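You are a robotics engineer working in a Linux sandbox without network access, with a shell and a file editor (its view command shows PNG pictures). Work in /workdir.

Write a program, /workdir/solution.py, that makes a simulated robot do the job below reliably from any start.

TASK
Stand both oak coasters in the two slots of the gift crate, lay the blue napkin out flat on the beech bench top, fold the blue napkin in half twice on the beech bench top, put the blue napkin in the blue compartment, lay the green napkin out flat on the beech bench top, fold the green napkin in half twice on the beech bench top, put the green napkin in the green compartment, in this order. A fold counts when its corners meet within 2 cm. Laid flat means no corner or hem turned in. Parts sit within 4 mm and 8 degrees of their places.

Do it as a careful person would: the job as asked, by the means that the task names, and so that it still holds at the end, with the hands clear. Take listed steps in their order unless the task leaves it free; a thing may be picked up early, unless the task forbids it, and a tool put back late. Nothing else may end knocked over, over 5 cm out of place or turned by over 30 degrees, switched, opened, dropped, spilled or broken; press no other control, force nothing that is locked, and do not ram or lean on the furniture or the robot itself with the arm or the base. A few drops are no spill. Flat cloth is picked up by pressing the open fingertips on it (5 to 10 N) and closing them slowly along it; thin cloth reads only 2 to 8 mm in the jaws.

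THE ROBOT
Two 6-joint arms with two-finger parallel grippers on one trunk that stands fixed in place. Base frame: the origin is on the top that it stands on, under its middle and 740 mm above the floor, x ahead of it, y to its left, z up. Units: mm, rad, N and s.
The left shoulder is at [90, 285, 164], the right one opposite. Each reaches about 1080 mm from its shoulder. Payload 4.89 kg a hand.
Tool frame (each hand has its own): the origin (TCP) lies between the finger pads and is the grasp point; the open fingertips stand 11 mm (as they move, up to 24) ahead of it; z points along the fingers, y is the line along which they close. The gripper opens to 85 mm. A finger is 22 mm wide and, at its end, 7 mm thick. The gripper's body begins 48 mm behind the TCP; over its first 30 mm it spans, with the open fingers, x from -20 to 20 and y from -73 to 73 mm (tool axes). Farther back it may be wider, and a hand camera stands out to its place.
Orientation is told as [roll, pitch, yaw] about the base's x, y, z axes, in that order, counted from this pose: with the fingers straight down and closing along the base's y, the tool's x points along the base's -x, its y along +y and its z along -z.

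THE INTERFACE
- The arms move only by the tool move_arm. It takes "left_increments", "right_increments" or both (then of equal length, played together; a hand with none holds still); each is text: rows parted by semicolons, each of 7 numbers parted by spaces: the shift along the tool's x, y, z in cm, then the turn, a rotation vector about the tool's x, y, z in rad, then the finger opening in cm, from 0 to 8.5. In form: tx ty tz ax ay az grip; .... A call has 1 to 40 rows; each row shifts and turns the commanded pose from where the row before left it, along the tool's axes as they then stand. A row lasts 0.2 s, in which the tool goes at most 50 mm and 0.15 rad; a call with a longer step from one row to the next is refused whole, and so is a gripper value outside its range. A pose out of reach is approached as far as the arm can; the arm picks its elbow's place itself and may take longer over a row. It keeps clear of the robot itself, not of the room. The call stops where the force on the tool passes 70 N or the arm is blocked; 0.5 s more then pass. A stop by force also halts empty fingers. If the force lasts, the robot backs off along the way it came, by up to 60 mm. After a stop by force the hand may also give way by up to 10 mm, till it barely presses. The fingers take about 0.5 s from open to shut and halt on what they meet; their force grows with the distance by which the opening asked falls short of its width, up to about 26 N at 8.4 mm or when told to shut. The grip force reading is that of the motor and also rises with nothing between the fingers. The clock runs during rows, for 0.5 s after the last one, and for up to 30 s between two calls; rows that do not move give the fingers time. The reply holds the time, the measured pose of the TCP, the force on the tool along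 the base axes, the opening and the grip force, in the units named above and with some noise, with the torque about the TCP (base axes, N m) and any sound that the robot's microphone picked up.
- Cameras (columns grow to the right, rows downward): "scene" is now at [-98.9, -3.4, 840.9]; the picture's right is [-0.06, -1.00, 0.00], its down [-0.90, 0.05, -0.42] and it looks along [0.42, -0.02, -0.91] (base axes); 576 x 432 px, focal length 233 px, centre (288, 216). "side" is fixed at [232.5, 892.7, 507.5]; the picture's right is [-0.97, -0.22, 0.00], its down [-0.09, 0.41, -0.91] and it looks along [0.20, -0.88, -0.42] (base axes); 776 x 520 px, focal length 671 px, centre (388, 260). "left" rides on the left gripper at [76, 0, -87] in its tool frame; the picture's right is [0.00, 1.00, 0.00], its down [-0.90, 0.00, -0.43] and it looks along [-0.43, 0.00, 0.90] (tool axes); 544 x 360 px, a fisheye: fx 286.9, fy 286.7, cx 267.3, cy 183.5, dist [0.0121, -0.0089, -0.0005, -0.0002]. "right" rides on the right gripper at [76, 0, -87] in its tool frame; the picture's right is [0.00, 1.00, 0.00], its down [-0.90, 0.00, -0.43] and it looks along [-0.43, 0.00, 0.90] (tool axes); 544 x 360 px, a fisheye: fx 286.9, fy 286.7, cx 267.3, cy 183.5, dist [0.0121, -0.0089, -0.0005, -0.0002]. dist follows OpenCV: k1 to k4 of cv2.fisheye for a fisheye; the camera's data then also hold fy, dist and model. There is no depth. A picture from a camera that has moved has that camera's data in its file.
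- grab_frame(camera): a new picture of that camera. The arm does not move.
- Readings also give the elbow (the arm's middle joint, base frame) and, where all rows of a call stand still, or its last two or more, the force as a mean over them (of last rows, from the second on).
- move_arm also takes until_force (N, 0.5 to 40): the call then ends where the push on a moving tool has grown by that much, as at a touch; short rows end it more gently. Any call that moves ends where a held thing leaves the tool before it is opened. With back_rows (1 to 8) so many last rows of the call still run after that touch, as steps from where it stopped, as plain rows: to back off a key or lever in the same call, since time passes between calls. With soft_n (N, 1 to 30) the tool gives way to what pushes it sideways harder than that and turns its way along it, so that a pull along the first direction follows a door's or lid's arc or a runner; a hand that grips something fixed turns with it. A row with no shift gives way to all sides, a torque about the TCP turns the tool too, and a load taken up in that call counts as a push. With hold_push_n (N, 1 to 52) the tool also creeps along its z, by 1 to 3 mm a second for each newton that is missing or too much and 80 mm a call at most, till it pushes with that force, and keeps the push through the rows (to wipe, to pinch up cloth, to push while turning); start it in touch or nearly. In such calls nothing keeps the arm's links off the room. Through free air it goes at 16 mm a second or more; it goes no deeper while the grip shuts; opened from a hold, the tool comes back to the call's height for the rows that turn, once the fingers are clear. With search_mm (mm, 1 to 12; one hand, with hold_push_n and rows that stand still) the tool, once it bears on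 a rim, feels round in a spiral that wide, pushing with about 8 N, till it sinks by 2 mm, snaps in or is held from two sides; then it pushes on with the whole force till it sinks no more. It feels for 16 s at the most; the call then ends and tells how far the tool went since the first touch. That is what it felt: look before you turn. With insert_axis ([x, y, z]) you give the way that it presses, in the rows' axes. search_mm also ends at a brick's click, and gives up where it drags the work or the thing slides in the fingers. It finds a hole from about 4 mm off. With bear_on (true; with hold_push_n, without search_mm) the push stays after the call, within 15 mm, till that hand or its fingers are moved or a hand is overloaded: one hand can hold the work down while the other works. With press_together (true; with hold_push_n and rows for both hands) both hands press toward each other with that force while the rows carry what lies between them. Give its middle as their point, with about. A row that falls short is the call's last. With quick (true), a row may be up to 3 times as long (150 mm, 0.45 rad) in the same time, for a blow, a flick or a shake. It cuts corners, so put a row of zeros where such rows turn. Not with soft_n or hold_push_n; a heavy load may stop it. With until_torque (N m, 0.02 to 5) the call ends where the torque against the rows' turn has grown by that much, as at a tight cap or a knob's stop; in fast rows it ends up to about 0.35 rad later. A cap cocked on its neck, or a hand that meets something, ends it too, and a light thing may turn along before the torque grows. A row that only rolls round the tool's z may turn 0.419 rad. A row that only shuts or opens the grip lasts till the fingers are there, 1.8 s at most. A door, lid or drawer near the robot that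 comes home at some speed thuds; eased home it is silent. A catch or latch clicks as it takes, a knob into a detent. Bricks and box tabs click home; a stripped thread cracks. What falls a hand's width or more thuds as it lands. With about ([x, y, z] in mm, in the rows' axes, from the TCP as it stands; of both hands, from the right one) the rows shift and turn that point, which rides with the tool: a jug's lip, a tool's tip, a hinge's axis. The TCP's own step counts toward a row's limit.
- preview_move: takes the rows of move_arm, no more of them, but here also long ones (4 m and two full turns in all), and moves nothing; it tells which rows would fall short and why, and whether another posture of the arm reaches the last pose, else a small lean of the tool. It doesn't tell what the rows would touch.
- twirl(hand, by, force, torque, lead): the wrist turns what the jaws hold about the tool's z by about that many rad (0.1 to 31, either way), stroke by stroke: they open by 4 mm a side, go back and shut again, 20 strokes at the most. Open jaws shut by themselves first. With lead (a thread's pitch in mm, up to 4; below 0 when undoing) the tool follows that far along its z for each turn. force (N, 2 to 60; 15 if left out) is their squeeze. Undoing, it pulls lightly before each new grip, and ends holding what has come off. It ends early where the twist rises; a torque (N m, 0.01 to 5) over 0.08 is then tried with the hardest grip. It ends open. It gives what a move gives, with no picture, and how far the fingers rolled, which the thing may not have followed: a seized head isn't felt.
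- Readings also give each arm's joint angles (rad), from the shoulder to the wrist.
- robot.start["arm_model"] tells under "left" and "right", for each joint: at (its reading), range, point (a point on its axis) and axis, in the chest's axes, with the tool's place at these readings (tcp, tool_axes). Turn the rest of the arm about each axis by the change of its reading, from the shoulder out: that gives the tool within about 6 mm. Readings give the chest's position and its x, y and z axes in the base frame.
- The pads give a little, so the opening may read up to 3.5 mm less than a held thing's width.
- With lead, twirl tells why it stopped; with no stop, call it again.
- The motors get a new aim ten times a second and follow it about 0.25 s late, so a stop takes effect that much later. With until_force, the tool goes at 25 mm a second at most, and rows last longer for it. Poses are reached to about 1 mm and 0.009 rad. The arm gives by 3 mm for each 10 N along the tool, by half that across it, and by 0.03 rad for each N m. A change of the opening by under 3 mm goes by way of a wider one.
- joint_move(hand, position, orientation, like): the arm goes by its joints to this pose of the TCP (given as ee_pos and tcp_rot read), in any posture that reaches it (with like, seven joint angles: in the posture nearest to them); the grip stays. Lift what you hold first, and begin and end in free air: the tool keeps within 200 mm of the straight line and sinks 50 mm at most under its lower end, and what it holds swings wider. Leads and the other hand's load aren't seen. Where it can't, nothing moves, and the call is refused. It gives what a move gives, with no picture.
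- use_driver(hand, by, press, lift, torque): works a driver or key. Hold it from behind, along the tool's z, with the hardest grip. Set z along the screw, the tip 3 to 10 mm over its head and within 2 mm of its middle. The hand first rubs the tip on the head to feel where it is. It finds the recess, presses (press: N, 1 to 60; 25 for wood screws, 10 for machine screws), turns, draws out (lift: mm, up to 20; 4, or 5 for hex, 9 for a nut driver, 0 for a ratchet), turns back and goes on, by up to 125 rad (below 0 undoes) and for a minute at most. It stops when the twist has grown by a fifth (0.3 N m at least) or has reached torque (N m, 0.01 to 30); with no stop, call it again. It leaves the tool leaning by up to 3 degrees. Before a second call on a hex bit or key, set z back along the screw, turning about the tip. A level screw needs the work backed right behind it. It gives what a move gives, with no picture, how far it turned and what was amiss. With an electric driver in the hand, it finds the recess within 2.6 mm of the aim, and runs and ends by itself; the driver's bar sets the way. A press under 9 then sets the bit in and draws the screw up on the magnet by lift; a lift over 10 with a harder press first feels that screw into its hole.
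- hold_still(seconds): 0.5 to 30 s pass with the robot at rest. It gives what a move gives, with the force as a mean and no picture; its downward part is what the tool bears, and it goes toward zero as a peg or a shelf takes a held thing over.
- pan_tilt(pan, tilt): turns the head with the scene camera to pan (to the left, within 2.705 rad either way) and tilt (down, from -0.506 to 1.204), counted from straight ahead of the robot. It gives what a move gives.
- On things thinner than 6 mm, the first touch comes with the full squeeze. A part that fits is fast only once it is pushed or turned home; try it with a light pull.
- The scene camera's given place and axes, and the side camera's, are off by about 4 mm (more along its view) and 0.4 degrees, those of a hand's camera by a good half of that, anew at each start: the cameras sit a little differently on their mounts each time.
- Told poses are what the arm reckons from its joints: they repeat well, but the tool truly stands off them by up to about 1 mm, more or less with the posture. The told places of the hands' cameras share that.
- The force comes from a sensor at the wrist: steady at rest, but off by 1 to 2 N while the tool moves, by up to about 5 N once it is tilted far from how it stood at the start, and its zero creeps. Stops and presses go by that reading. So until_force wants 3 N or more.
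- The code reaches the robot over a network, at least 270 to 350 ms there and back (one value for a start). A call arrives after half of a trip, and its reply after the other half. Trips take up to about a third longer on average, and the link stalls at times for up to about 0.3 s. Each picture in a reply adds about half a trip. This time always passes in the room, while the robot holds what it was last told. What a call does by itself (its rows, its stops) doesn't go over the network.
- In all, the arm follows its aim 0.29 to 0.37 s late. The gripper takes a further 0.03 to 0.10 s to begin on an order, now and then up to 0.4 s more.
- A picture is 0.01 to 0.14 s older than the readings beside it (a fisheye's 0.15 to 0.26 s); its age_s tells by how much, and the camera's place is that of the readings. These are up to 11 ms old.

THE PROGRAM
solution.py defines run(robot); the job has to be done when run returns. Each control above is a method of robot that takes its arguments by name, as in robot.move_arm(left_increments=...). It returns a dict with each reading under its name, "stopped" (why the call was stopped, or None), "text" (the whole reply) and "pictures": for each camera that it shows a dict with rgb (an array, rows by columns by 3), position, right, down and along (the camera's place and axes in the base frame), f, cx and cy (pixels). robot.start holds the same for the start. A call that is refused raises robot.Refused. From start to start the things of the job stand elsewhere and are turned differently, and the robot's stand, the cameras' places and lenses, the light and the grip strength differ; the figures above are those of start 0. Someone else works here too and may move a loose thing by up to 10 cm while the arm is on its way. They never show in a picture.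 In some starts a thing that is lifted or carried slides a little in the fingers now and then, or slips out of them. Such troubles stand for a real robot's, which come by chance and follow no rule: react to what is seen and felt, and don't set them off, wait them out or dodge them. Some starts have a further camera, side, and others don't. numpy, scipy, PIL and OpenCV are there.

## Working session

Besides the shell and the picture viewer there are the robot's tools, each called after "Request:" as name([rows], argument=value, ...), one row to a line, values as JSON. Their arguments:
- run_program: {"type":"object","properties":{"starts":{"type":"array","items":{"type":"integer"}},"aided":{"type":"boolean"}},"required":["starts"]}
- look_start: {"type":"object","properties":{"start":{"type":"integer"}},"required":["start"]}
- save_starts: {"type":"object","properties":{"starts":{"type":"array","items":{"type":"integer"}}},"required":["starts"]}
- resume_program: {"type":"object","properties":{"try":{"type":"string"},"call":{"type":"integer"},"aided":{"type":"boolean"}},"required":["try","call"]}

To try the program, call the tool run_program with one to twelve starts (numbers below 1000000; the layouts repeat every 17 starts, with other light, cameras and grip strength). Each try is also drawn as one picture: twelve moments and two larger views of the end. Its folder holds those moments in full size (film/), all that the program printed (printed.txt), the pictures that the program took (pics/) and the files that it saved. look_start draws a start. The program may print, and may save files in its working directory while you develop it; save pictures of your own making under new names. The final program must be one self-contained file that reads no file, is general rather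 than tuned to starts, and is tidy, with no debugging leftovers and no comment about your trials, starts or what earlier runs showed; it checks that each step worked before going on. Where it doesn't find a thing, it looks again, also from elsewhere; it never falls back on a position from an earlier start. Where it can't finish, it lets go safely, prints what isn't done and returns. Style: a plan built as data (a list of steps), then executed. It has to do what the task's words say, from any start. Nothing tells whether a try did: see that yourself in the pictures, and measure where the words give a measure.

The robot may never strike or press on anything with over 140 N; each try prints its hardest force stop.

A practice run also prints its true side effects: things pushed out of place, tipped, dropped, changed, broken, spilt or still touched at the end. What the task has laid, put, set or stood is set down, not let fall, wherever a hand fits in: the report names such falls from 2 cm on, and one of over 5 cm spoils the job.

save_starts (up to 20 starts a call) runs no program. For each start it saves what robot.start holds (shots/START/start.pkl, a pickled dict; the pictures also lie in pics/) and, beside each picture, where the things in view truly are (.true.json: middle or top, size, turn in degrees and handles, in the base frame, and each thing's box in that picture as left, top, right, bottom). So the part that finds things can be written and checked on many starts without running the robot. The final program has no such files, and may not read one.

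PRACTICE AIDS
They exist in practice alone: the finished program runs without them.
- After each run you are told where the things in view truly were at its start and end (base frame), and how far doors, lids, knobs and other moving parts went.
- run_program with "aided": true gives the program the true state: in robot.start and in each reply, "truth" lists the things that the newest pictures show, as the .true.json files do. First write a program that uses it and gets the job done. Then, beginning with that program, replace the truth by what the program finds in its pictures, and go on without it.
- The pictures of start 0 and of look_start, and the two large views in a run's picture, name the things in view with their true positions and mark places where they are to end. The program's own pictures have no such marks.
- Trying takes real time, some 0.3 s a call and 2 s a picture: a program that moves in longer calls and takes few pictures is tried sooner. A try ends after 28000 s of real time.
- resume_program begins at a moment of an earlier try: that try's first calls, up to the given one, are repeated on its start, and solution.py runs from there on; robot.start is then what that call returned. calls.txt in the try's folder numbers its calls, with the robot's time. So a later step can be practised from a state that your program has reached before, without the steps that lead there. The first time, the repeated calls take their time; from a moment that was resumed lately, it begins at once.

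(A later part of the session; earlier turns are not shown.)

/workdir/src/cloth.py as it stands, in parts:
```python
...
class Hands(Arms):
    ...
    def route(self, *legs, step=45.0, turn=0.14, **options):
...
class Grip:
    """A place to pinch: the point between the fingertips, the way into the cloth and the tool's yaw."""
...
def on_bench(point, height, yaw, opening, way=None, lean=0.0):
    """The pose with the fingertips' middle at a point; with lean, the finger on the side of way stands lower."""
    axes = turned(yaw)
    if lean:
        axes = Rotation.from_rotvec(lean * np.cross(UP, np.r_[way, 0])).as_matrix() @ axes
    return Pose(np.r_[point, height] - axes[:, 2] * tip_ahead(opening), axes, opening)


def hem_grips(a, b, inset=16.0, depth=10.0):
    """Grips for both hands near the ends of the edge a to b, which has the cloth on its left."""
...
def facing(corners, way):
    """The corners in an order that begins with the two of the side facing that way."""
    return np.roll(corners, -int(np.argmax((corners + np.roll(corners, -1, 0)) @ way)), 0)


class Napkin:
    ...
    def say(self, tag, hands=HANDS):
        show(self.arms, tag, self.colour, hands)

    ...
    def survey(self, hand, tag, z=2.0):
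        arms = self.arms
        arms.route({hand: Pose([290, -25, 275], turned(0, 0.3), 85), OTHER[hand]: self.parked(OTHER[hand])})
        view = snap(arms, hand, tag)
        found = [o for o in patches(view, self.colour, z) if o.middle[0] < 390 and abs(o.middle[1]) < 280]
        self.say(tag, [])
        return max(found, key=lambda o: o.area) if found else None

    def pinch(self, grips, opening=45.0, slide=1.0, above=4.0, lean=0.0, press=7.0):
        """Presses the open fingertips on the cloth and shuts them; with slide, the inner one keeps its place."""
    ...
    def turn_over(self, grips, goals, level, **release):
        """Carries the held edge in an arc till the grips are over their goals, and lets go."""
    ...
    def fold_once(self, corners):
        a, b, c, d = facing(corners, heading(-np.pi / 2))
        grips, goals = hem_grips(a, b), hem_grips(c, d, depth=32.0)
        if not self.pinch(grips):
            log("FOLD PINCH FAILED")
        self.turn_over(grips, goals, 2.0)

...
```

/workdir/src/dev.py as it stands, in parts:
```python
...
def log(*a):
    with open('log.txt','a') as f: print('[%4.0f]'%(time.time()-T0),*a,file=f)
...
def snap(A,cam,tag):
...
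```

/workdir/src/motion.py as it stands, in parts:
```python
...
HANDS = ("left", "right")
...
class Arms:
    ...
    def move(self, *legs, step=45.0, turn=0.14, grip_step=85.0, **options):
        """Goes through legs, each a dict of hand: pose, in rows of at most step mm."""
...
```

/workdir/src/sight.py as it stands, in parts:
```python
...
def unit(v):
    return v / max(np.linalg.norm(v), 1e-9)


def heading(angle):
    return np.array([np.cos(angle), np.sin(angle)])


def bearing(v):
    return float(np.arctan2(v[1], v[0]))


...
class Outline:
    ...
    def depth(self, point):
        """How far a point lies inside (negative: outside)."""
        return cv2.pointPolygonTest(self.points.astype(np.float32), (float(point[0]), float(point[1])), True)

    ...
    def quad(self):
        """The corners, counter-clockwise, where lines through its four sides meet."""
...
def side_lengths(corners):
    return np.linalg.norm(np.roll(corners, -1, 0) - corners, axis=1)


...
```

```bash
cd /workdir; cat tools/brief.py tools/tops.py tools/crop.py; python3 tools/tops.py '011_*' laid,fold1,fold2 2.0; python3 tools/brief.py '011_*' area,pick,take:,MISS,LOST,FAIL,hems,Error,tips | cut -c1-200
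```

```text
import sys,re,glob
# brief.py run start... : one line a log entry
keep=sys.argv[2].split(',') if len(sys.argv)>2 else None
for d in sorted(glob.glob('/workdir/runs/'+sys.argv[1]),key=lambda d:int(d.split('start')[-1])):
    print('==',d.split('/')[-1])
    txt=open(d+'/log.txt').read()
    for e in re.split(r'\n(?=\[ *\d+\])',txt):
        e=re.sub(r'\s+',' ',e); e=re.sub(r'^\[ *\d+\] ','',e); e=e.replace(', ',',').replace('.0,',',').replace('.0]',']')
        if keep is None or any(e.startswith(k) for k in keep): print(e[:260])
import sys,glob,os; sys.path.insert(0,'/workdir/src')
from geo import *
# tops.py runglob tags res : top views of the work area, one row a start
tags=sys.argv[2].split(','); res=float(sys.argv[3]); rows=[]
for d in sorted(glob.glob('/workdir/runs/'+sys.argv[1]),key=lambda d:int(d.split('start')[-1])):
    row=[]
    for f in sorted(glob.glob(d+'/snaps/*.png')):
        tag=os.path.basename(f).split('_')[1]
        if not any(tag.startswith(t) for t in tags): continue
        v=load(f); y=v.pos[1]
        im=ortho(v,30,400,y-200,y+200,2,res).copy()
        t=[t for t in (json.load(open(f[:-4]+'.json'))['truth'] or []) if 'napkin' in t['name'] and t['centre'][0]<400]
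        if t:
            for c in t[0]['own_corners']: cv2.circle(im,(int((y+200-c[1])/res),int((400-c[0])/res)),2,(255,0,0),-1)
        cv2.putText(im,d.split('start')[-1]+' '+tag+(' %d'%(100*t[0]['lies_open']) if t else ''),(2,10),0,0.4,(0,0,0),1)
        row.append(im)
    rows.append(row)
ims=[i for r in rows for i in r]; h,w=ims[0].shape[:2]; per=int(1700//w)
ims=[cv2.resize(i,(w,h)) for i in ims]
while len(ims)%per: ims.append(ims[0]*0)
Image.fromarray(np.vstack([np.hstack(ims[i:i+per]) for i in range(0,len(ims),per)])).save('/workdir/view/a.png')
import sys,glob,os
from PIL import Image, ImageDraw
# crop.py cols scale x0,y0,x1,y1 run_start:pattern ...
cols,sc=int(sys.argv[1]),float(sys.argv[2]); box=[int(a) for a in sys.argv[3].split(',')]
ims=[]
for a in sys.argv[4:]:
    r,p=a.split(':'); n,s=r.split('_')
    for f in sorted(glob.glob('/workdir/runs/%s_start%s/snaps/*%s*.png'%(n,s,p))):
        i=Image.open(f).convert('RGB').crop(box); i=i.resize((int(i.width*sc),int(i.height*sc)),Image.LANCZOS)
        ImageDraw.Draw(i).text((3,3),f.split('/')[3].split('start')[1]+' '+os.path.basename(f)[:-4],fill=(255,0,255)); ims.append(i)
w,h=ims[0].size
W=Image.new('RGB',(w*cols,h*((len(ims)+cols-1)//cols)))
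for k,i in enumerate(ims): W.paste(i,((k%cols)*w,(k//cols)*h))
W.save('/workdir/view/a.png')
== 011_start0
pick right [ 391.1 -255.9] [ 1. -0.1] 1.52
take: length 201 tip [ 7.9 -47.2 -199.2] reach [45.9 66.5] spot [-39.1 -64.6] yaw -2.45
area 27134 quad [[76,-168],[182,-116],[239,35],[85,92]] sides [117. 161.5 164.7 259.3] gaps [8. 8.3 1.4 5.7]
hems [(8,[78,86],[67,-157]),(11,[102,94],[67,-157]),(13.4,[67,-157],[240,41])]
pick left [197.7 17.4] [-0.9 -0.5] -1.07
area 26240 quad [[89,-155],[198,-107],[246,39],[101,105]] sides [119.3 154.1 159.5 260.3] gaps [ 9.8 10.4 -0.5 7.7]
hems [(10.1,[96,99],[80,-141]),(11.6,[118,106],[80,-141]),(14.3,[80,-141],[248,40])]
pick left [203.4 21.8] [-0.9 -0.4] -1.18
take: length 255 tip [ 0.3 -1.6 -253.2] reach [60.1 55.6] spot [ -6. -27.1] yaw -0.25
area 27550 quad [[120,-107],[154,-122],[253,67],[76,175]] sides [ 36.5 214.1 207.3 286.3] gaps [ 0.4 1.3 8.6 21.4]
hems [(5.8,[149,-129],[247,76]),(27.8,[247,76],[149,-129])]
area 55955 quad [[86,79],[109,-167],[319,-152],[338,87]] sides [246.9 210.3 240.1 252.3] gaps [10.2 0.1 -6. 10.7]
hems [(4.3,[94,75],[111,-168]),(5.1,[333,81],[94,75]),(5.4,[332,-160],[333,81])]
area 60169 quad [[97,-155],[342,-180],[367,70],[117,80]] sides [246.1 250.4 250.3 236.6] gaps [-0.1 8. 4.7 4.3] 
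== 011_start1
pick left [388.1 310.9] [ 0.9 -0.3] 1.22
take: length 303 tip [ 3.1 9.5 -300.2] reach [60.1 66.2] spot [-20.6 -25.7] yaw -0.25
area 37781 quad [[150,-175],[148,-173],[294,24],[58,182]] sides [ 2.7 245.7 284.4 369.2] gaps [14.9 13.8 4.5 59.1]
hems [(6.9,[70,110],[92,-135]),(8.1,[298,15],[92,135]),(8.2,[177,-170],[298,15])]
area 39812 quad [[48,-199],[405,-138],[422,-126],[211,31]] sides [361.5 21.1 263.1 281.5] gaps [52.3 13.9 28.8 1.3]
hems [(7.6,[211,31],[102,-196]),(8.3,[102,-196],[353,-188]),(9.5,[387,-153],[211,31])]
pick left [213.2 17.5] [ 0.2 -1. ] 0.16
take: length 327 tip [ -24.1 -39.3 -324.8] reach [60.5 45.7] spot [10.2 2.1] yaw -2.16
area 34651 quad [[121,197],[121,-197],[212,-119],[344,-118]] sides [393.7 120.3 131.5 385.4] gaps [ 31.5 52.1 3.8 116.5]
hems []
pick right [ 178.2 -156.5] [-0.3 1. ] 0.31
take: length 330 tip [ 18.5 -11.3 -328. ] reach [62.9 41.4] spot [20.7 25. ] yaw 0.54
area 36168 quad [[97,187],[111,-141],[263,-45],[202,169]] sides [328.1 179.7 222.6 106.3] gaps [46.2 -5. -0.6 1.8] 
== 011_start2
pick left [437.1 304.7] [ 0.8 -0.6] 0.98
take: length 246 tip [ 5. -15.5 -244. ] reach [63.6 54.3] spot [ 39.9 -17.4] yaw -1.62
area 24474 quad [[83,143],[122,-118],[212,-57],[219,115]] sides [264. 108.2 171.8 139.5] gaps [-5.5 33.2 15.3 13.7]
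hems [(11.8,[72,150],[113,-76]),(19.9,[229,-8],[72,150]),(26.5,[113,-76],[72,150])]
pick right [160.6 -58.3] [-0.5 0.8] 0.58
take: length 285 tip [ 11.7 -28.1 -283.1] reach [83.9 44.8] spot [38.7 28.3] yaw 1.33
area 39084 quad [[101,109],[120,-159],[316,-93],[240,95]] sides [267.9 206.8 202.6 139.7] gaps [18.4 2.8 5.4 1.3]
hems [(3.1,[99,88],[121,-156]),(22.5,[313,-97],[187,106]),(27,[121,-156],[99,88])]
area 44326 quad [[68,-13],[96,-170],[340,-169],[310,32]] sides [159.3 244.1 202.6 246.1] gaps [ 6.2 1. -0.7 2.9]
hems [(2.9,[313,29],[64,-20]),(3.7,[98,-181],[344,-171]),(27.3,[64,-20],[313,29])]
area 58724 quad [[97,68],[102,-170],[348,-161],[345,77]] sides [238.5 246.7 237.3 248.2] gaps [ 4. 2.3 -0.7 7.3] 
== 011_start3
pick left [538.2 196.7] [-0.6 -0.8] -0.7
take: length 252 tip [ -74.7 -24.5 -250.2] reach [38. 56.] spot [-65.3 9.9] yaw 2.02
area 26075 quad [[76,147],[94,-153],[225,-27],[147,136]] sides [301.1 181.4 180.4 71.9] gaps [ 4.1 44.5 -2.5 -0.5]
hems [(5.3,[68,141],[93,-108]),(9.6,[165,-114],[165,138]),(12.1,[233,-38],[68,141])]
area 33983 quad [[70,-157],[399,-185],[324,-53],[168,-8]] sides [329.5 151.6 162. 178. ] gaps [13.1 39.7 15.9 -4.3]
hems [(6.9,[389,-127],[171,6]),(14.2,[298,-25],[77,-136]),(14.3,[353,-182],[171,6])]
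area 23247 quad [[87,-110],[114,-216],[191,89],[46,124]] sides [108.8 314.6 149.2 237.7] gaps [ 2. 22.8 26.7 41.7]
hems []
pick left [114.9 117.2] [ 0. -1.] 0.03
take: length 345 tip [ 11.2 17.3 -342.3] reach [36.1 11.9] spot [12.2 6.5] yaw -1.37
area 26235 quad [[102,-190],[226,-60],[241,-57],[131,165]] sides [179.8 15.1 247.5 355.5] gaps [17.1 0.9 11.7 -0.8]
hems [(14,[121,-195],[242,12]),(24.2,[245,-33],[134,168]),(32.8,[242,12],[121,-195])]
pick right [231.5 -29. ] [-1. 0.3] 1.28
take: length 288 tip [ 3.1 22.9 -285.8] reach [95. 68.7] spot [-39.2 3.1] yaw -0.97
area 39410 quad [[87,155],[118,-159],[299,-63],[201,146]] sides [314.8 205.2 230.2 115. ] gaps [50.8 1.1 -0.6 2.4] 
== 011_start4
pick right [ 390.9 -251.3] [ 1. -0.1] 1.52
take: length 195 tip [ 25.9 -25.9 -193.2] reach [62.6 58.8] spot [-23.6 -10.2] yaw -0.05
area 23025 quad [[68,-148],[166,-101],[219,74],[82,103]] sides [108.4 182.4 140. 251.7] gaps [33. 8.6 33.6 16.3]
hems [(11,[109,113],[104,-145]),(15.5,[104,-145],[171,91]),(17.6,[171,91],[104,-145])]
pick right [152. -55.2] [-1. -0.1] 1.63
take: length 273 tip [ -11. -34.1 -270.5] reach [78.2 17.9] spot [35. 14.6] yaw 0.73
area 36772 quad [[110,87],[140,-190],[324,-76],[188,117]] sides [278.6 216.3 236.5 83.4] gaps [ 1.7 16.1 8.4 -3.8]
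hems [(7.5,[318,-85],[205,129]),(28.9,[205,129],[318,-85])]
pick right [272.6 -70.9] [-1. 0.3] 1.27
take: length 288 tip [ 14. -6.6 -285.6] reach [37.8 90.6] spot [-37.8 33.9] yaw -0.41
area 45739 quad [[76,51],[95,-196],[323,-88],[186,130]] sides [247.8 252.5 257.5 135. ] gaps [-1.3 26.6 9.1 8.6]
hems [(2,[316,-85],[178,126]),(7.6,[100,-168],[316,-85]),(14.7,[80,-122],[316,-85])]
area 59554 quad [[113,85],[105,-153],[361,-149],[352,94]] sides [238.3 256. 243.3 239.3] gaps [ 1.3 2.7 2. 10.5] 
== 011_start5
pick left [552. 323.3] [-0.8 -0.7] -0.85
take: length 240 tip [ -40.9 -19.5 -237.3] reach [69.9 42.7] spot [-24. -28.7] yaw -0.55
area 23212 quad [[90,134],[96,-138],[207,-99],[197,72]] sides [271.9 117.6 171.7 123.3] gaps [17. 24.7 20.6 11.8]
hems [(10.7,[90,119],[135,-139]),(20,[135,-139],[90,119])]
pick left [202.1 37.1] [-1. -0.] -1.56
take: length 330 tip [ 4.1 -8.3 -327.3] reach [58.4 60.5] spot [ -7.4 -36.7] yaw 0.05
area 36384 quad [[-21,-57],[176,-179],[319,51],[123,174]] sides [231.3 271.5 231.3 271.5] gaps [133.6 1.9 25.6 4.2]
hems [(1.8,[176,-179],[304,32]),(7.8,[304,32],[119,174]),(13.5,[304,32],[116,149])]
area 60174 quad [[102,-147],[352,-157],[346,84],[100,92]] sides [250.4 241.1 246.6 238.9] gaps [-1.8 -1.4 2.1 -0.4]
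area 61165 quad [[92,65],[99,-175],[348,-165],[342,84]] sides [240.4 249.6 249.2 250.6] gaps [0.4 1.9 4.3 0.2]
area 31373 quad [[90,65],[92,-55],[343,-45],[344,83]] sides [119.6 250.8 127.1 254.4] gaps [-0.2 1.8 -2.5 4.5]
area 29722 quad [[90,67],[87,-51],[322,-53],[336,77]] sides [118.2 234.7 131.2 245.9] gaps [0.6 2.1 5.2 8.2]
```

View /workdir/view/a.png

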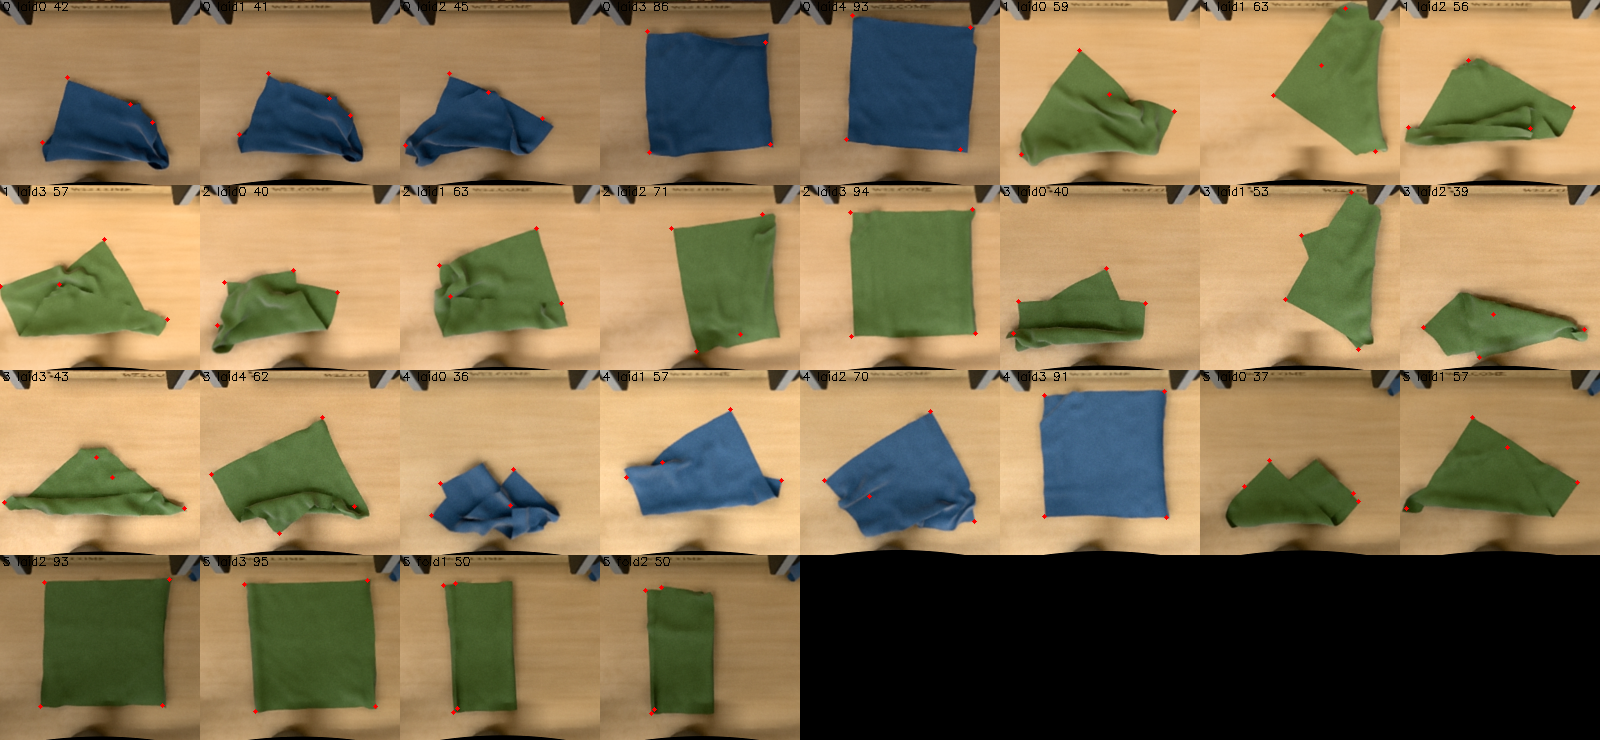

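```bash
cd /workdir; python3 tools/brief.py '011_start5' | tail -32 | cut -c1-250; python3 tools/crop.py 3 1 0,0,544,360 011_5:fold1 011_5:grip2 011_5:fold2 011_5:laid3
```

```text
down t 132.9 L [136.2,154.9,32.5] o1.6 f[0.2,-2.3,0.6] R [137.1,-116.9,33.1] o2.0 f[0.8,2.9,0.6] [[195,-183,3],[304,30,1],[136,155,12],[244,-41,2]] 0.53 28.0
released t 137.8 [[176,-178,3],[306,32,1],[124,163,23],[246,-39,4]] 0.58 23.0
laid1 t 140.6 [[176,-178,3],[306,32,1],[124,163,23],[246,-39,4]] 0.58 23.0
area 36384 quad [[-21,-57],[176,-179],[319,51],[123,174]] sides [231.3 271.5 231.3 271.5] gaps [133.6 1.9 25.6 4.2]
hems [(1.8,[176,-179],[304,32]),(7.8,[304,32],[119,174]),(13.5,[304,32],[116,149])]
pinched t 152.2 L [268.5,35.5,25.3] o2.0 f[0.5,-0.3,3.7] R [157.1,-149.6,25.8] o2.0 f[0,-0.4,2] [[149,-162,11],[277,49,1],[125,162,23],[243,-39,15]] 0.5 23.0
taut t 161.7 L [111.7,160.4,287.9] o1.6 f[1.8,-0.2,-0.2] R [337.6,161.2,288] o1.6 f[-2.2,0.2,0] stopped in row 6 (left hand): the force on the tool changed by as much [[352,161,273],[93,160,264],[102,182,36],[331,151,33]] 0.06 275.0
down t 169.0 L [110.8,-131.9,31.5] o1.6 f[3.8,0.2,0.1] R [338,-132.1,31.7] o1.6 f[-4.4,0.7,0.4] [[353,-132,17],[93,-132,7],[97,97,4],[346,86,1]] 0.87 18.0
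released t 174.2 [[352,-164,7],[99,-150,13],[97,95,4],[346,86,1]] 0.93 14.0
laid2 t 177.0 [[352,-164,7],[99,-150,13],[97,95,4],[346,86,1]] 0.93 14.0
area 60174 quad [[102,-147],[352,-157],[346,84],[100,92]] sides [250.4 241.1 246.6 238.9] gaps [-1.8 -1.4 2.1 -0.4]
pinched t 186.9 L [121.5,59.5,25.1] o2.0 f[-2.4,5,22.5] R [322.4,53.8,25.1] o1.6 f[-2.2,0.4,9.3] [[352,-157,7],[98,-142,13],[98,69,9],[345,55,2]] 0.81 15.0
taut t 194.1 L [122.2,159.7,287.2] o2.0 f[2.6,0,-0.5] R [327.6,159.5,286.9] o1.6 f[-2.5,0.2,0.5] stopped in row 5 (right hand): the force on the tool changed by as muc [[344,154,34],[94,146,53],[98,169,272],[350,161,263]] 0.08 276.0
down t 201.4 L [122.1,-133.6,33] o2.0 f[1.6,-0.2,-0.1] R [326.9,-135.2,33.9] o1.6 f[-1.7,1.3,0.2] [[347,90,6],[93,76,1],[98,-125,17],[349,-133,10]] 0.86 22.0
released t 206.6 [[342,87,5],[87,66,1],[98,-175,3],[349,-159,11]] 0.95 13.0
laid3 t 209.2 [[342,87,5],[87,66,1],[98,-175,3],[349,-159,11]] 0.95 13.0
area 61165 quad [[92,65],[99,-175],[348,-165],[342,84]] sides [240.4 249.6 249.2 250.6] gaps [0.4 1.9 4.3 0.2]
pinched t 218.8 L [113.3,-144,25.4] o1.6 f[0.8,-2.1,6] R [331.2,-135.6,26.5] o5.6 f[0.1,-0.9,7.6] [[340,85,5],[86,60,1],[97,-145,2],[347,-135,10]] 0.86 15.0
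folded t 223.0 L [110.4,35.9,32.5] o1.6 f[0.1,-0.2,0.1] R [327.2,50.7,32.1] o1.6 f[-0.5,0.1,0.4] [[339,86,7],[86,60,1],[94,35,9],[345,52,13]] 0.49 20.0
released t 228.4 [[339,88,5],[86,68,1],[93,61,16],[343,64,7]] 0.5 16.0
fold1 t 231.6 [[339,88,5],[86,68,1],[93,61,16],[343,64,7]] 0.5 16.0
area 31373 quad [[90,65],[92,-55],[343,-45],[344,83]] sides [119.6 250.8 127.1 254.4] gaps [-0.2 1.8 -2.5 4.5]
pinched t 242.2 L [316.5,70.2,25.1] o6.4 f[7.7,14.8,12] R [312.9,-28.9,25.9] o2.0 f[0.8,-15.5,17.3] [[318,87,0],[85,69,1],[93,62,17],[331,52,12]] 0.47 17.0
folded t 245.4 L [309.2,70.2,25.8] o0.0 f[1.8,22.1,-0.4] R [306.3,-30.4,27.7] o2.0 f[-0.9,-20.8,-0.1] [[310,85,1],[84,70,1],[92,63,17],[330,51,4]] 0.48 22.0
released t 248.3 [[329,81,3],[83,70,1],[91,63,17],[336,49,7]] 0.5 17.0
fold2 t 251.9 [[329,81,3],[83,70,1],[91,63,17],[336,49,7]] 0.5 17.0
area 29722 quad [[90,67],[87,-51],[322,-53],[336,77]] sides [118.2 234.7 131.2 245.9] gaps [0.6 2.1 5.2 8.2]
pinched t 264.0 L [293.1,10.8,25.6] o2.8 f[2,0.9,4.8] [[328,63,6],[83,70,1],[91,63,17],[308,40,7]] 0.46 19.0
carried t 269.1 L [419.5,133.9,211.7] o2.8 f[-0.3,-0.1,-0.4] [[460,176,196],[328,192,2],[313,187,9],[438,161,194]] 0.23 205.0
in t 274.6 L [504.3,134,43.4] o2.8 f[0.2,0,-0.4] [[533,191,22],[328,194,1],[314,185,12],[520,164,25]] 0.39 42.0
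released t 279.0 [[533,198,10],[328,194,1],[313,185,11],[534,169,8]] 0.41 42.0
end t 282.6 [[533,198,10],[328,194,1],[313,185,11],[534,169,8]] 0.41 42.0 
```

View /workdir/view/a.png

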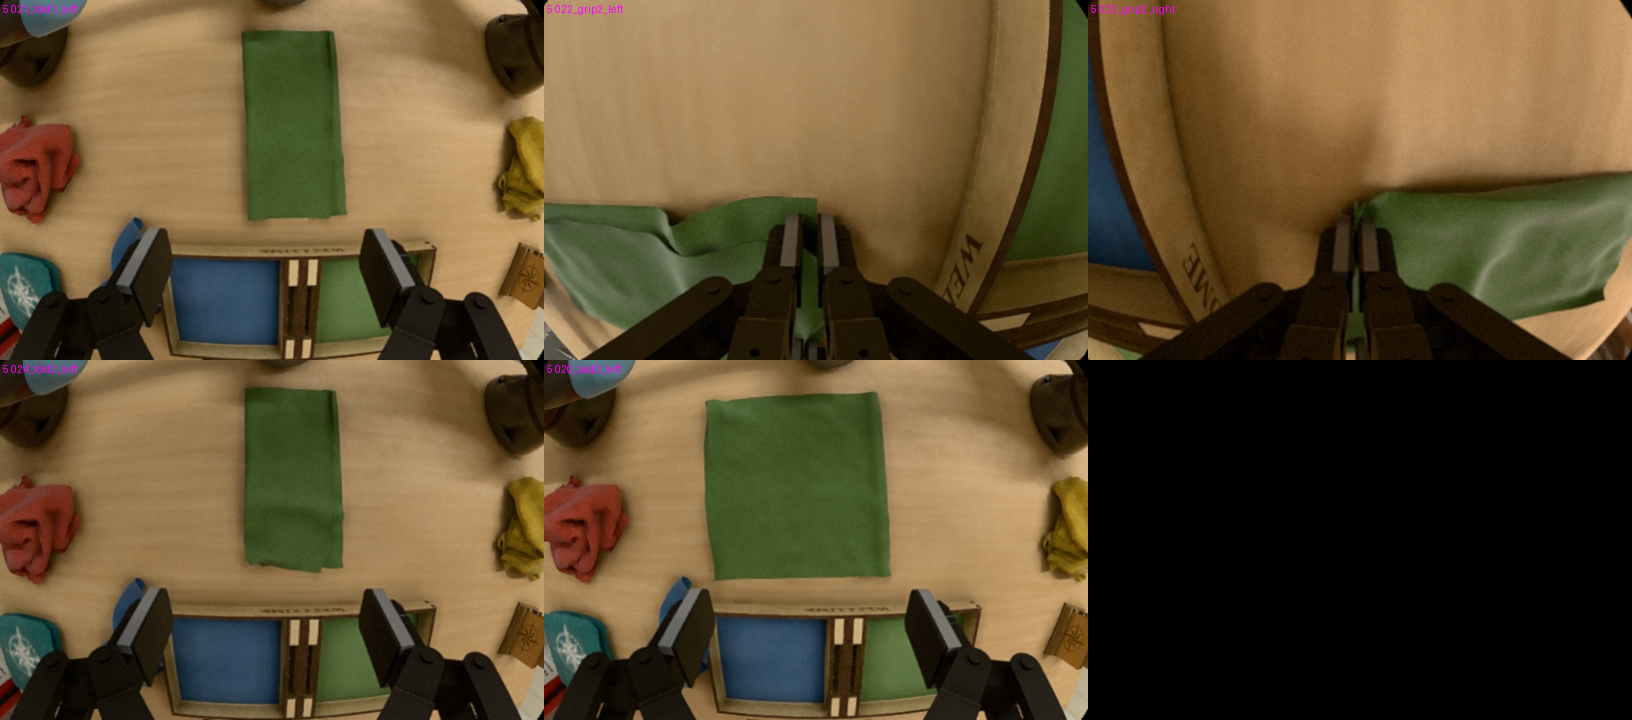

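```bash
cd /workdir; for s in 0 2 4; do python3 tools/brief.py "011_start$s" pinched,down,released,taut | tail -8 | cut -c1-230; done; tail -32 runs/011_start5/calls.txt | cut -c1-110; grep -n "" runs/011_start0/calls.txt | tail -3 | cut -c1-150
```

```text
pinched t 183.8 L [212.2,76,25.4] o2.0 f[1.2,-0.7,5.4] R [127.6,-101.7,25.3] o8.4 f[1.5,-0.2,6.6] [[111,168,1],[218,88,6],[135,-94,2],[211,-3,1]] 0.38 29.0
taut t 193.4 L [119.4,159.4,287.9] o2.0 f[1.6,0.2,-0.7] R [330.6,161.7,284.7] o8.8 f[-2.3,-0.8,-0.5] stopped in row 6 (right hand): the force on the tool changed by as muc [[104,147,50],[104,160,268],[319,164,260],[322,141,43]] 0.
down t 200.8 L [119.6,-134.2,33] o2.0 f[2,-0.6,-1] R [331.1,-132.6,33.8] o8.8 f[-2.6,-0.3,-0.6] [[97,79,1],[104,-134,14],[320,-129,10],[335,90,1]] 0.82 24.0
released t 206.1 [[96,78,1],[112,-165,12],[316,-154,17],[338,82,1]] 0.86 22.0
pinched t 220.1 L [125.8,61.1,25.4] o2.0 f[-0.6,0.6,0.5] R [143.9,-150.2,25] o2.0 f[0.4,0.8,6.8] [[124,77,0],[144,-162,7],[318,-155,18],[338,82,1]] 0.78 22.0
taut t 228.6 L [113.1,161,287.4] o2.0 f[2.8,-0.1,-1.3] R [338.8,159.8,288.8] o2.0 f[-3,0.3,-0.1] stopped in row 6 (right hand): the force on the tool changed by as muc [[99,161,262],[351,159,271],[359,173,43],[130,140,37]] 0.08 28
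down t 236.0 L [112.9,-131.7,29.7] o2.0 f[4.1,0.1,-0.5] R [339.4,-134.9,31.7] o2.0 f[-3.6,0.1,-0.4] [[99,-132,5],[352,-135,13],[368,86,1],[125,98,1]] 0.88 24.0
released t 241.2 [[102,-146,1],[346,-165,1],[369,70,1],[122,82,1]] 0.93 12.0
pinched t 157.8 L [131.7,73.9,25.5] o7.6 f[-0.1,-0.4,2.9] R [151.6,-136.2,26.1] o7.6 f[-1,0.9,6] [[315,-97,1],[168,-144,1],[176,82,21],[240,100,7]] 0.56 29.0
taut t 166.2 L [110.7,161.3,286.7] o2.5 f[1.6,-0.3,0.3] R [340.3,159.3,288.1] o2.5 f[-1.2,0.2,0.7] stopped in row 6 (right hand): the force on the tool changed by as muc [[308,186,81],[349,169,255],[112,190,228],[85,154,136]] 0.15
down t 173.4 L [110.4,-131.2,32.3] o2.5 f[2.4,-0.1,1] R [341.8,-132.8,32.4] o2.5 f[-2.1,0.9,1.7] [[306,50,1],[350,-119,7],[109,-84,10],[69,-10,15]] 0.64 30.0
released t 178.5 [[313,33,1],[341,-149,3],[102,-104,5],[68,-17,16]] 0.71 21.0
pinched t 189.9 L [84.8,-48.5,24.4] o2.5 f[0.1,1.8,6.2] R [304.3,-4.2,27.7] o5.6 f[-1.3,1.6,9.3] [[318,0,10],[341,-145,3],[103,-101,5],[79,-50,17]] 0.61 21.0
taut t 198.2 L [108.1,158.9,288.4] o2.0 f[1.5,-0.2,-0.1] R [344.9,159.4,285.9] o2.5 f[-1.7,-0.1,0.4] stopped in row 6 (left hand): the force on the tool changed by as much [[357,159,265],[337,156,46],[93,166,51],[102,159,281]] 0.0
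down t 205.4 L [107.7,-135.5,33.2] o2.0 f[2.2,0.2,0] R [345.4,-133.9,34.4] o2.5 f[-2.2,0.6,4.5] [[358,-134,13],[347,75,3],[99,76,3],[102,-136,26]] 0.84 26.0
released t 211.2 [[352,-168,8],[346,75,3],[97,73,3],[103,-175,1]] 0.94 10.0
pinched t 154.0 R [273.4,-71.8,25.4] o1.9 f[0.4,0.6,3.1] [[195,118,1],[301,-78,1],[182,-193,1],[223,48,1]] 0.54 24.0
taut t 186.7 L [371.3,99.8,319.6] o1.7 f[-0.1,-2.2,-0.3] R [371.3,-140.3,317.1] o1.9 f[0.7,1.8,0.2] stopped in row 12 (right hand): the force on the tool changed by as mu [[370,-65,123],[361,-149,268],[351,49,237],[371,137,207]] 0
down t 193.6 L [136.9,102,33.5] o1.7 f[0.1,-2.4,1.4] R [136.4,-138.9,32.2] o1.9 f[0,3,1] [[302,-63,1],[116,-155,1],[148,50,1],[179,135,5]] 0.59 52.0
released t 198.3 [[317,-85,1],[98,-172,1],[147,37,1],[179,127,4]] 0.7 34.0
pinched t 212.6 L [160.6,97.3,25.3] o1.9 f[-2.9,3,20.6] R [281,-88.2,25.3] o1.9 f[1.3,1.1,6.2] [[290,-101,1],[97,-172,1],[147,37,1],[154,108,3]] 0.63 33.0
taut t 220.5 L [108.1,159.9,288.8] o1.9 f[1.7,0.1,-0.2] R [340.7,160.7,287.5] o1.9 f[-1.4,-0.3,0.5] stopped in row 6 (right hand): the force on the tool changed by as muc [[356,161,263],[347,164,42],[112,167,36],[95,160,267]] 0.06
down t 227.9 L [108.7,-133.9,33.2] o1.9 f[3.5,0.1,0.3] R [342.8,-134.2,33.3] o1.9 f[-3.3,0.8,0.1] [[358,-134,9],[349,87,1],[107,88,1],[96,-134,11]] 0.85 21.0
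released t 233.0 [[357,-153,12],[349,87,1],[107,86,1],[106,-157,12]] 0.91 13.0
84 209.2 s move_arm
85 209.6 s grab_frame
86 213.8 s move_arm
87 215.2 s move_arm
88 218.8 s move_arm
89 223.0 s move_arm
90 226.8 s move_arm
91 228.4 s move_arm
92 231.6 s move_arm
93 231.9 s grab_frame
94 237.1 s move_arm
95 238.6 s move_arm
96 242.2 s move_arm
97 242.7 s grab_frame
98 243.3 s grab_frame
99 245.4 s move_arm
100 246.5 s move_arm
101 248.3 s move_arm
102 251.9 s move_arm
103 252.3 s grab_frame
104 254.2 s move_arm
105 259.0 s move_arm
106 260.4 s move_arm
107 264.0 s move_arm
108 264.3 s grab_frame
109 269.1 s move_arm
110 269.5 s grab_frame
111 274.6 s move_arm
112 277.4 s move_arm
113 279.0 s move_arm
114 282.6 s move_arm
115 283.0 s grab_frame
93:93 241.2 s move_arm
94:94 243.5 s move_arm
95:95 243.9 s grab_frame
```

```bash
cd /workdir
cp solution.py src/exp_011.txt
python3 - <<'EOF'
import re
s=open('/workdir/src/cloth.py').read()
s=s.replace("hem_grips(c, d, depth=32.0)\n        if not self.pinch(grips):\n            log(\"FOLD PINCH FAILED\")\n        self.turn_over(grips, goals, 2.0)",
"hem_grips(c, d, depth=25.0)\n        if not self.pinch(grips):\n            log(\"FOLD PINCH FAILED\")\n        self.turn_over(grips, goals, 2.0)")
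open('/workdir/src/cloth.py','w').write(s)
EOF
cat >> src/dev.py <<'EOF'
def run_no(): return int(os.path.basename(os.getcwd()).split('_')[0])
EOF
cat > solution.py <<'EOF'
import sys,os; sys.path.insert(0,'/workdir/src')
from dev import *
from cloth import *
import traceback
def measure(o):
    q=o.quad(); gaps=np.array([-o.depth(c) for c in q])
    log('area %.0f'%o.area,'quad',q.round().tolist(),'sides',side_lengths(q),'gaps',gaps)
    return q,gaps
def run(robot):
    A=Hands(robot)
    for h in HANDS: A.aim[h].grip=85
    N=Napkin(A,'blue',-25)
    q,_=measure(N.survey('left','laid'))
    N.fold_once(q)
    q,_=measure(N.survey('left','fold1',5))
EOF
tail -3 runs/007_start0/calls.txt
```

```text
63 144.2 s move_arm
64 146.2 s move_arm
65 146.6 s grab_frame
```

Request:
resume_program(try="007_start0", call=47, aided=true)

```text
start 0: the program ran to its end; ended at 127 s after 10 calls; force stops 0; side effects: none; picture: runs/012_start0/film.png
truly, at the start (base frame, mm): oak coaster middle [540.0, 388.0, 53.0], turned -8.0 degrees; oak coaster middle [548.0, 444.0, 53.0], turned -8.0 degrees; blue napkin middle [455.0, -278.0, 21.0], its own corners [[453.0, -302.0, 1.0], [529.0, -297.0, 2.0], [520.0, -264.0, 9.0], [360.0, -245.0, 1.0]], 23% lying open; beech bench top top [325.0, -25.0, 0.0], turned -90.0 degrees; blue compartment top [475.0, -133.0, 6.0], turned 0.0 degrees; green napkin middle [506.0, 271.0, 20.0], its own corners [[511.0, 256.0, 1.0], [576.0, 297.0, 19.0], [560.0, 266.0, 42.0], [428.0, 247.0, 6.0]], 19% lying open; green compartment top [475.0, 83.0, 6.0], turned 0.0 degrees; light switch rocker middle [735.0, 300.0, 403.0], turned to 7.0 degrees (shut -7.0, open 7.0); coaster holder middle [544.0, 416.0, 12.0],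 turned -8.0 degrees; plywood gift crate middle [475.0, -25.0, 18.0], turned 0.0 degrees; door lever middle [772.0, 712.0, 281.0], turned to -0.0 degrees (shut 0.0, open 40.0); folded teal t-shirt middle [522.0, -516.0, 30.0], turned -89.0 degrees; yellow t-shirt middle [270.0, 400.0, 33.0], its own corners (two of the hem, then the upper outer ends) [[306.0, 487.0, 2.0], [178.0, 386.0, 2.0], [253.0, 363.0, 1.0], [357.0, 439.0, 1.0]], the middle of its top edge [317.0, 330.0, 10.0], 21% lying open; folded teal t-shirt middle [525.0, -514.0, 10.0], turned -91.0 degrees
truly, at the end (base frame, mm): oak coaster middle [540.0, 388.0, 53.0], turned -8.0 degrees; oak coaster middle [548.0, 444.0, 53.0], turned -8.0 degrees; blue napkin middle [226.0, 82.0, 4.0], its own corners [[355.0, 114.0, 1.0], [115.0, 155.0, 12.0], [119.0, 114.0, 16.0], [359.0, 125.0, 11.0]], 46% lying open; beech bench top top [325.0, -25.0, 0.0], turned -90.0 degrees; blue compartment top [475.0, -133.0, 6.0], turned 0.0 degrees; green napkin middle [506.0, 271.0, 20.0], its own corners [[511.0, 256.0, 1.0], [576.0, 297.0, 19.0], [560.0, 266.0, 42.0], [428.0, 247.0, 6.0]], 19% lying open; green compartment top [475.0, 83.0, 6.0], turned 0.0 degrees; red t-shirt middle [270.0, -451.0, 34.0], its own corners (two of the hem, then the upper outer ends) [[357.0, -486.0, 2.0], [258.0, -359.0, 2.0], [233.0, -434.0, 1.0], [309.0, -537.0, 1.0]], the middle of its top edge [200.0, -497.0, 10.0], 21% lying open; plywood gift crate middle [475.0, -25.0, 18.0], turned 0.0 degrees; folded teal t-shirt middle [522.0, -516.0, 30.0], turned -89.0 degrees; folded teal t-shirt middle [525.0, -514.0, 10.0], turned -91.0 degrees
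truly, parts that move: light switch rocker turns from -7 (shut) to 7 (open) degrees: 7 at the start, 7 to 7 on the way, 7 at the end; door lever turns from 0 (shut) to 40 (open) degrees: -0 at the start, -0 to -0 on the way, -0 at the end
```

```bash
cd /workdir; python3 tools/brief.py '012_*' | cut -c1-230; tail -4 runs/012_start0/calls.txt; python3 tools/crop.py 2 1.5 130,0,430,260 012_0:laid 012_0:fold1
```

```text
== 012_start0
laid t 105.0 [[357,120,1],[122,120,13],[123,-134,13],[361,-125,1]] 0.96 14.0
area 61033 quad [[105,120],[108,-132],[358,-130],[354,114]] sides [252.6 249.3 244.8 248.5] gaps [10.9 9.8 7.1 3.1]
pinched t 113.8 L [123.9,-102.4,25.7] o2.0 f[-2,-1.5,6.5] R [341.6,-98.4,24.9] o2.0 f[-0.9,-1.1,4.2] [[353,118,1],[118,113,13],[121,-102,12],[360,-98,3]] 0.86 14.0
folded t 118.0 L [121.1,95.7,31.5] o2.0 f[-0.3,0.5,0.4] R [337.9,90,31.5] o2.0 f[-0.3,-0.6,0.2] [[352,114,1],[111,117,11],[119,96,18],[356,90,9]] 0.44 21.0
released t 123.2 [[355,114,1],[115,155,12],[119,114,16],[359,125,11]] 0.46 23.0
fold1 t 126.4 [[355,114,1],[115,155,12],[119,114,16],[359,125,11]] 0.46 23.0
area 28444 quad [[85,46],[337,-2],[353,122],[107,146]] sides [257. 124.3 247.9 102.1] gaps [8.3 5.7 3.6 1.4] 
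54 121.5 s move_arm
55 123.2 s move_arm
56 126.4 s move_arm
57 126.7 s grab_frame
```

View /workdir/view/a.png

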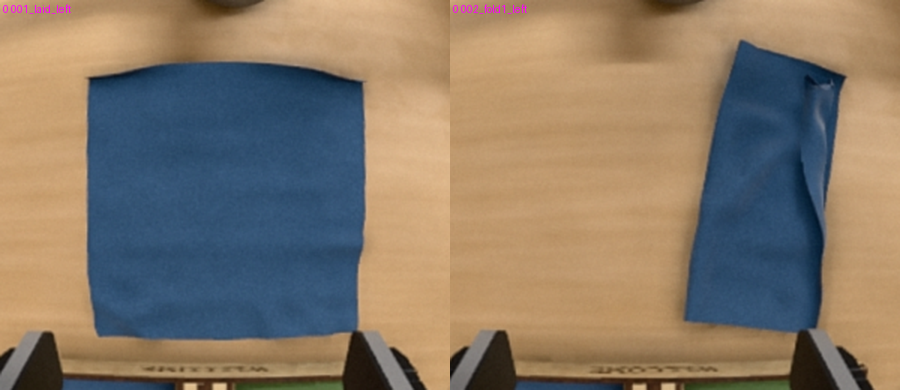

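```bash
cd /workdir
cat >> src/cloth.py <<'EOF'

    def halve(self, grips, way, tilt=0.5, level=0.0, **pinch):
        """Pinches the napkin on the line that halves it, lifts that line and lays both halves down together."""
        arms = self.arms
        if not self.pinch(grips, slide=0, **pinch):
            log("PINCH FAILED")

        def at(gone, height, lean=0.0, gap=0.0):
            return {h: on_bench(g.point + way * gone, height, g.yaw, gap, way, lean) for h, g in grips.items()}

        arms.route(at(-30, 60), at(-75, 150), step=20)
        self.say("lifted", grips)
        snap(arms, "scene", "lifted")
        arms.move(at(-65, 118), at(-25, 98, tilt / 3), at(45, 30, tilt), at(70, 8 + level, tilt), step=12)
        self.say("down", grips)
        arms.move(at(71, 10 + level, tilt, 10), at(73, 12 + level, tilt, 20), at(92, 35 + level, tilt, 24), step=8)
        arms.route(at(100, 110, 0, 50))
        self.say("released", [])
EOF
cat > solution.py <<'EOF'
import sys,os; sys.path.insert(0,'/workdir/src')
from dev import *
from cloth import *
import traceback
def measure(o):
    q=o.quad(); gaps=np.array([-o.depth(c) for c in q])
    log('area %.0f'%o.area,'quad',q.round().tolist(),'sides',side_lengths(q),'gaps',gaps)
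    return q,gaps
def run(robot):
    A=Hands(robot)
    for h in HANDS: A.aim[h].grip=85
    N=Napkin(A,'blue',-25)
    q,_=measure(N.survey('left','laid'))
    a,b,c,d=facing(q,heading(np.pi/2))
    near,far=(b+c)/2,(a+d)/2
    u=unit(far-near); way=np.array([-u[1],u[0]])
    N.halve({'left':Grip(near+u*22,way,bearing(u)),'right':Grip(far-u*22,way,bearing(u))},way,opening=40)
    q,_=measure(N.survey('left','fold1',5))
    a,b,c,d=facing(q,heading(0))
    way=unit(a+b-c-d)
    N.halve({'left':Grip(q.mean(0),way,bearing(way)-np.pi/2)},-way,opening=45,above=7,level=4,press=9)
    q,_=measure(N.survey('left','fold2',8))
EOF
python3 - <<'EOF'
import sys; sys.path.insert(0,'/workdir/src')
from cloth import *
p=on_bench(np.array([200.,0]),10,0,0,np.array([0,1.]),0.5); print(p.pos,p.axes[:,2])
EOF
```

```text
[200.   11.8  31.5] [ 0.  -0.5 -0.9]
```

Request:
resume_program(try="007_start0", call=47, aided=true)

```text
start 0: the program ran to its end; ended at 160 s after 22 calls; force stops 0; side effects: none; picture: runs/013_start0/film.png
truly, at the start (base frame, mm): oak coaster middle [540.0, 388.0, 53.0], turned -8.0 degrees; oak coaster middle [548.0, 444.0, 53.0], turned -8.0 degrees; blue napkin middle [455.0, -278.0, 21.0], its own corners [[453.0, -302.0, 1.0], [529.0, -297.0, 2.0], [520.0, -264.0, 9.0], [360.0, -245.0, 1.0]], 23% lying open; beech bench top top [325.0, -25.0, 0.0], turned -90.0 degrees; blue compartment top [475.0, -133.0, 6.0], turned 0.0 degrees; green napkin middle [506.0, 271.0, 20.0], its own corners [[511.0, 256.0, 1.0], [576.0, 297.0, 19.0], [560.0, 266.0, 42.0], [428.0, 247.0, 6.0]], 19% lying open; green compartment top [475.0, 83.0, 6.0], turned 0.0 degrees; light switch rocker middle [735.0, 300.0, 403.0], turned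 to 7.0 degrees (shut -7.0, open 7.0); coaster holder middle [544.0, 416.0, 12.0], turned -8.0 degrees; plywood gift crate middle [475.0, -25.0, 18.0], turned 0.0 degrees; door lever middle [772.0, 712.0, 281.0], turned to -0.0 degrees (shut 0.0, open 40.0); folded teal t-shirt middle [522.0, -516.0, 30.0], turned -89.0 degrees; yellow t-shirt middle [270.0, 400.0, 33.0], its own corners (two of the hem, then the upper outer ends) [[306.0, 487.0, 2.0], [178.0, 386.0, 2.0], [253.0, 363.0, 1.0], [357.0, 439.0, 1.0]], the middle of its top edge [317.0, 330.0, 10.0], 21% lying open; folded teal t-shirt middle [525.0, -514.0, 10.0], turned -91.0 degrees
truly, at the end (base frame, mm): oak coaster middle [540.0, 388.0, 53.0], turned -8.0 degrees; oak coaster middle [548.0, 444.0, 53.0], turned -8.0 degrees; blue napkin middle [231.0, 0.0, 13.0], its own corners [[340.0, -9.0, 5.0], [204.0, -23.0, 1.0], [244.0, -56.0, 1.0], [281.0, -37.0, 18.0]], 26% lying open; beech bench top top [325.0, -25.0, 0.0], turned -90.0 degrees; blue compartment top [475.0, -133.0, 6.0], turned 0.0 degrees; green napkin middle [506.0, 271.0, 20.0], its own corners [[511.0, 256.0, 1.0], [576.0, 297.0, 19.0], [560.0, 266.0, 42.0], [428.0, 247.0, 6.0]], 19% lying open; green compartment top [475.0, 83.0, 6.0], turned 0.0 degrees; red t-shirt middle [270.0, -451.0, 34.0], its own corners (two of the hem, then the upper outer ends) [[357.0, -486.0, 2.0], [258.0, -359.0, 2.0], [233.0, -434.0, 1.0], [309.0, -537.0, 1.0]], the middle of its top edge [200.0, -497.0, 10.0], 21% lying open; plywood gift crate middle [475.0, -25.0, 18.0], turned 0.0 degrees; folded teal t-shirt middle [522.0, -516.0, 30.0], turned -89.0 degrees; folded teal t-shirt middle [525.0, -514.0, 10.0], turned -91.0 degrees
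truly, parts that move: light switch rocker turns from -7 (shut) to 7 (open) degrees: 7 at the start, 7 to 7 on the way, 7 at the end; door lever turns from 0 (shut) to 40 (open) degrees: -0 at the start, -0 to -0 on the way, -0 at the end
```

```bash
cd /workdir; python3 tools/brief.py '013_*' | cut -c1-230; python3 tools/crop.py 4 1.3 130,0,430,300 013_0:fold1 013_0:fold2 013_0:lifted
```

```text
== 013_start0
laid t 105.0 [[357,120,1],[122,120,13],[123,-134,13],[361,-125,1]] 0.96 14.0
area 61033 quad [[105,120],[108,-132],[358,-130],[354,114]] sides [252.6 249.3 244.8 248.5] gaps [10.9 9.8 7.1 3.1]
pinched t 116.2 L [128.1,-8.3,25.3] o2.0 f[-3.3,4.5,21] R [334.1,-7.2,24.5] o2.0 f[-1.9,-1.6,7.6] [[359,106,1],[119,104,13],[121,-121,14],[360,-114,1]] 0.85 16.0
lifted t 119.6 L [127.8,-81,171.8] o2.0 f[-0.2,-0.3,-0.5] R [333,-82.8,172.2] o2.0 f[-0.2,-0.6,-0.2] [[358,-86,35],[123,-61,33],[118,-98,33],[352,-84,37]] 0.09 160.0
down t 125.0 L [129.5,50,49.6] o2.0 f[-0.4,1.5,-0.6] R [334,56.7,40.6] o2.0 f[-1.6,-0.4,1] [[361,-59,1],[123,-50,1],[128,-68,21],[357,-65,2]] 0.47 39.0
released t 128.8 [[361,-59,1],[123,-51,1],[127,-68,22],[357,-65,2]] 0.49 22.0
fold1 t 131.9 [[361,-59,1],[123,-51,1],[127,-68,22],[357,-65,2]] 0.49 22.0
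area 31010 quad [[104,56],[110,-69],[354,-68],[358,57]] sides [125.4 243.9 125.5 254.6] gaps [1.5 8.9 5.8 1.4]
pinched t 142.8 L [231.9,-6.6,25.8] o10.0 f[-1.6,1.2,9.4] [[349,-58,2],[138,-51,1],[142,-69,20],[345,-62,2]] 0.43 27.0
lifted t 146.2 L [306.4,-4.6,170.8] o9.6 f[-0.4,0.3,-1.2] [[342,-45,7],[234,-21,1],[274,-63,54],[312,-47,28]] 0.16 159.0
down t 151.9 L [149.4,-5.3,29.8] o9.6 f[-1.1,-0.5,-0.7] [[340,-8,5],[204,-23,1],[244,-56,1],[279,-37,19]] 0.26 38.0
released t 156.1 [[340,-9,5],[204,-23,1],[244,-56,1],[281,-37,18]] 0.26 38.0
fold2 t 159.7 [[340,-9,5],[204,-23,1],[244,-56,1],[281,-37,18]] 0.26 38.0
area 15916 quad [[144,55],[162,-73],[336,-20],[313,41]] sides [128.4 182.3 65.6 169.7] gaps [25.8 7.5 11.7 2.7] 
```

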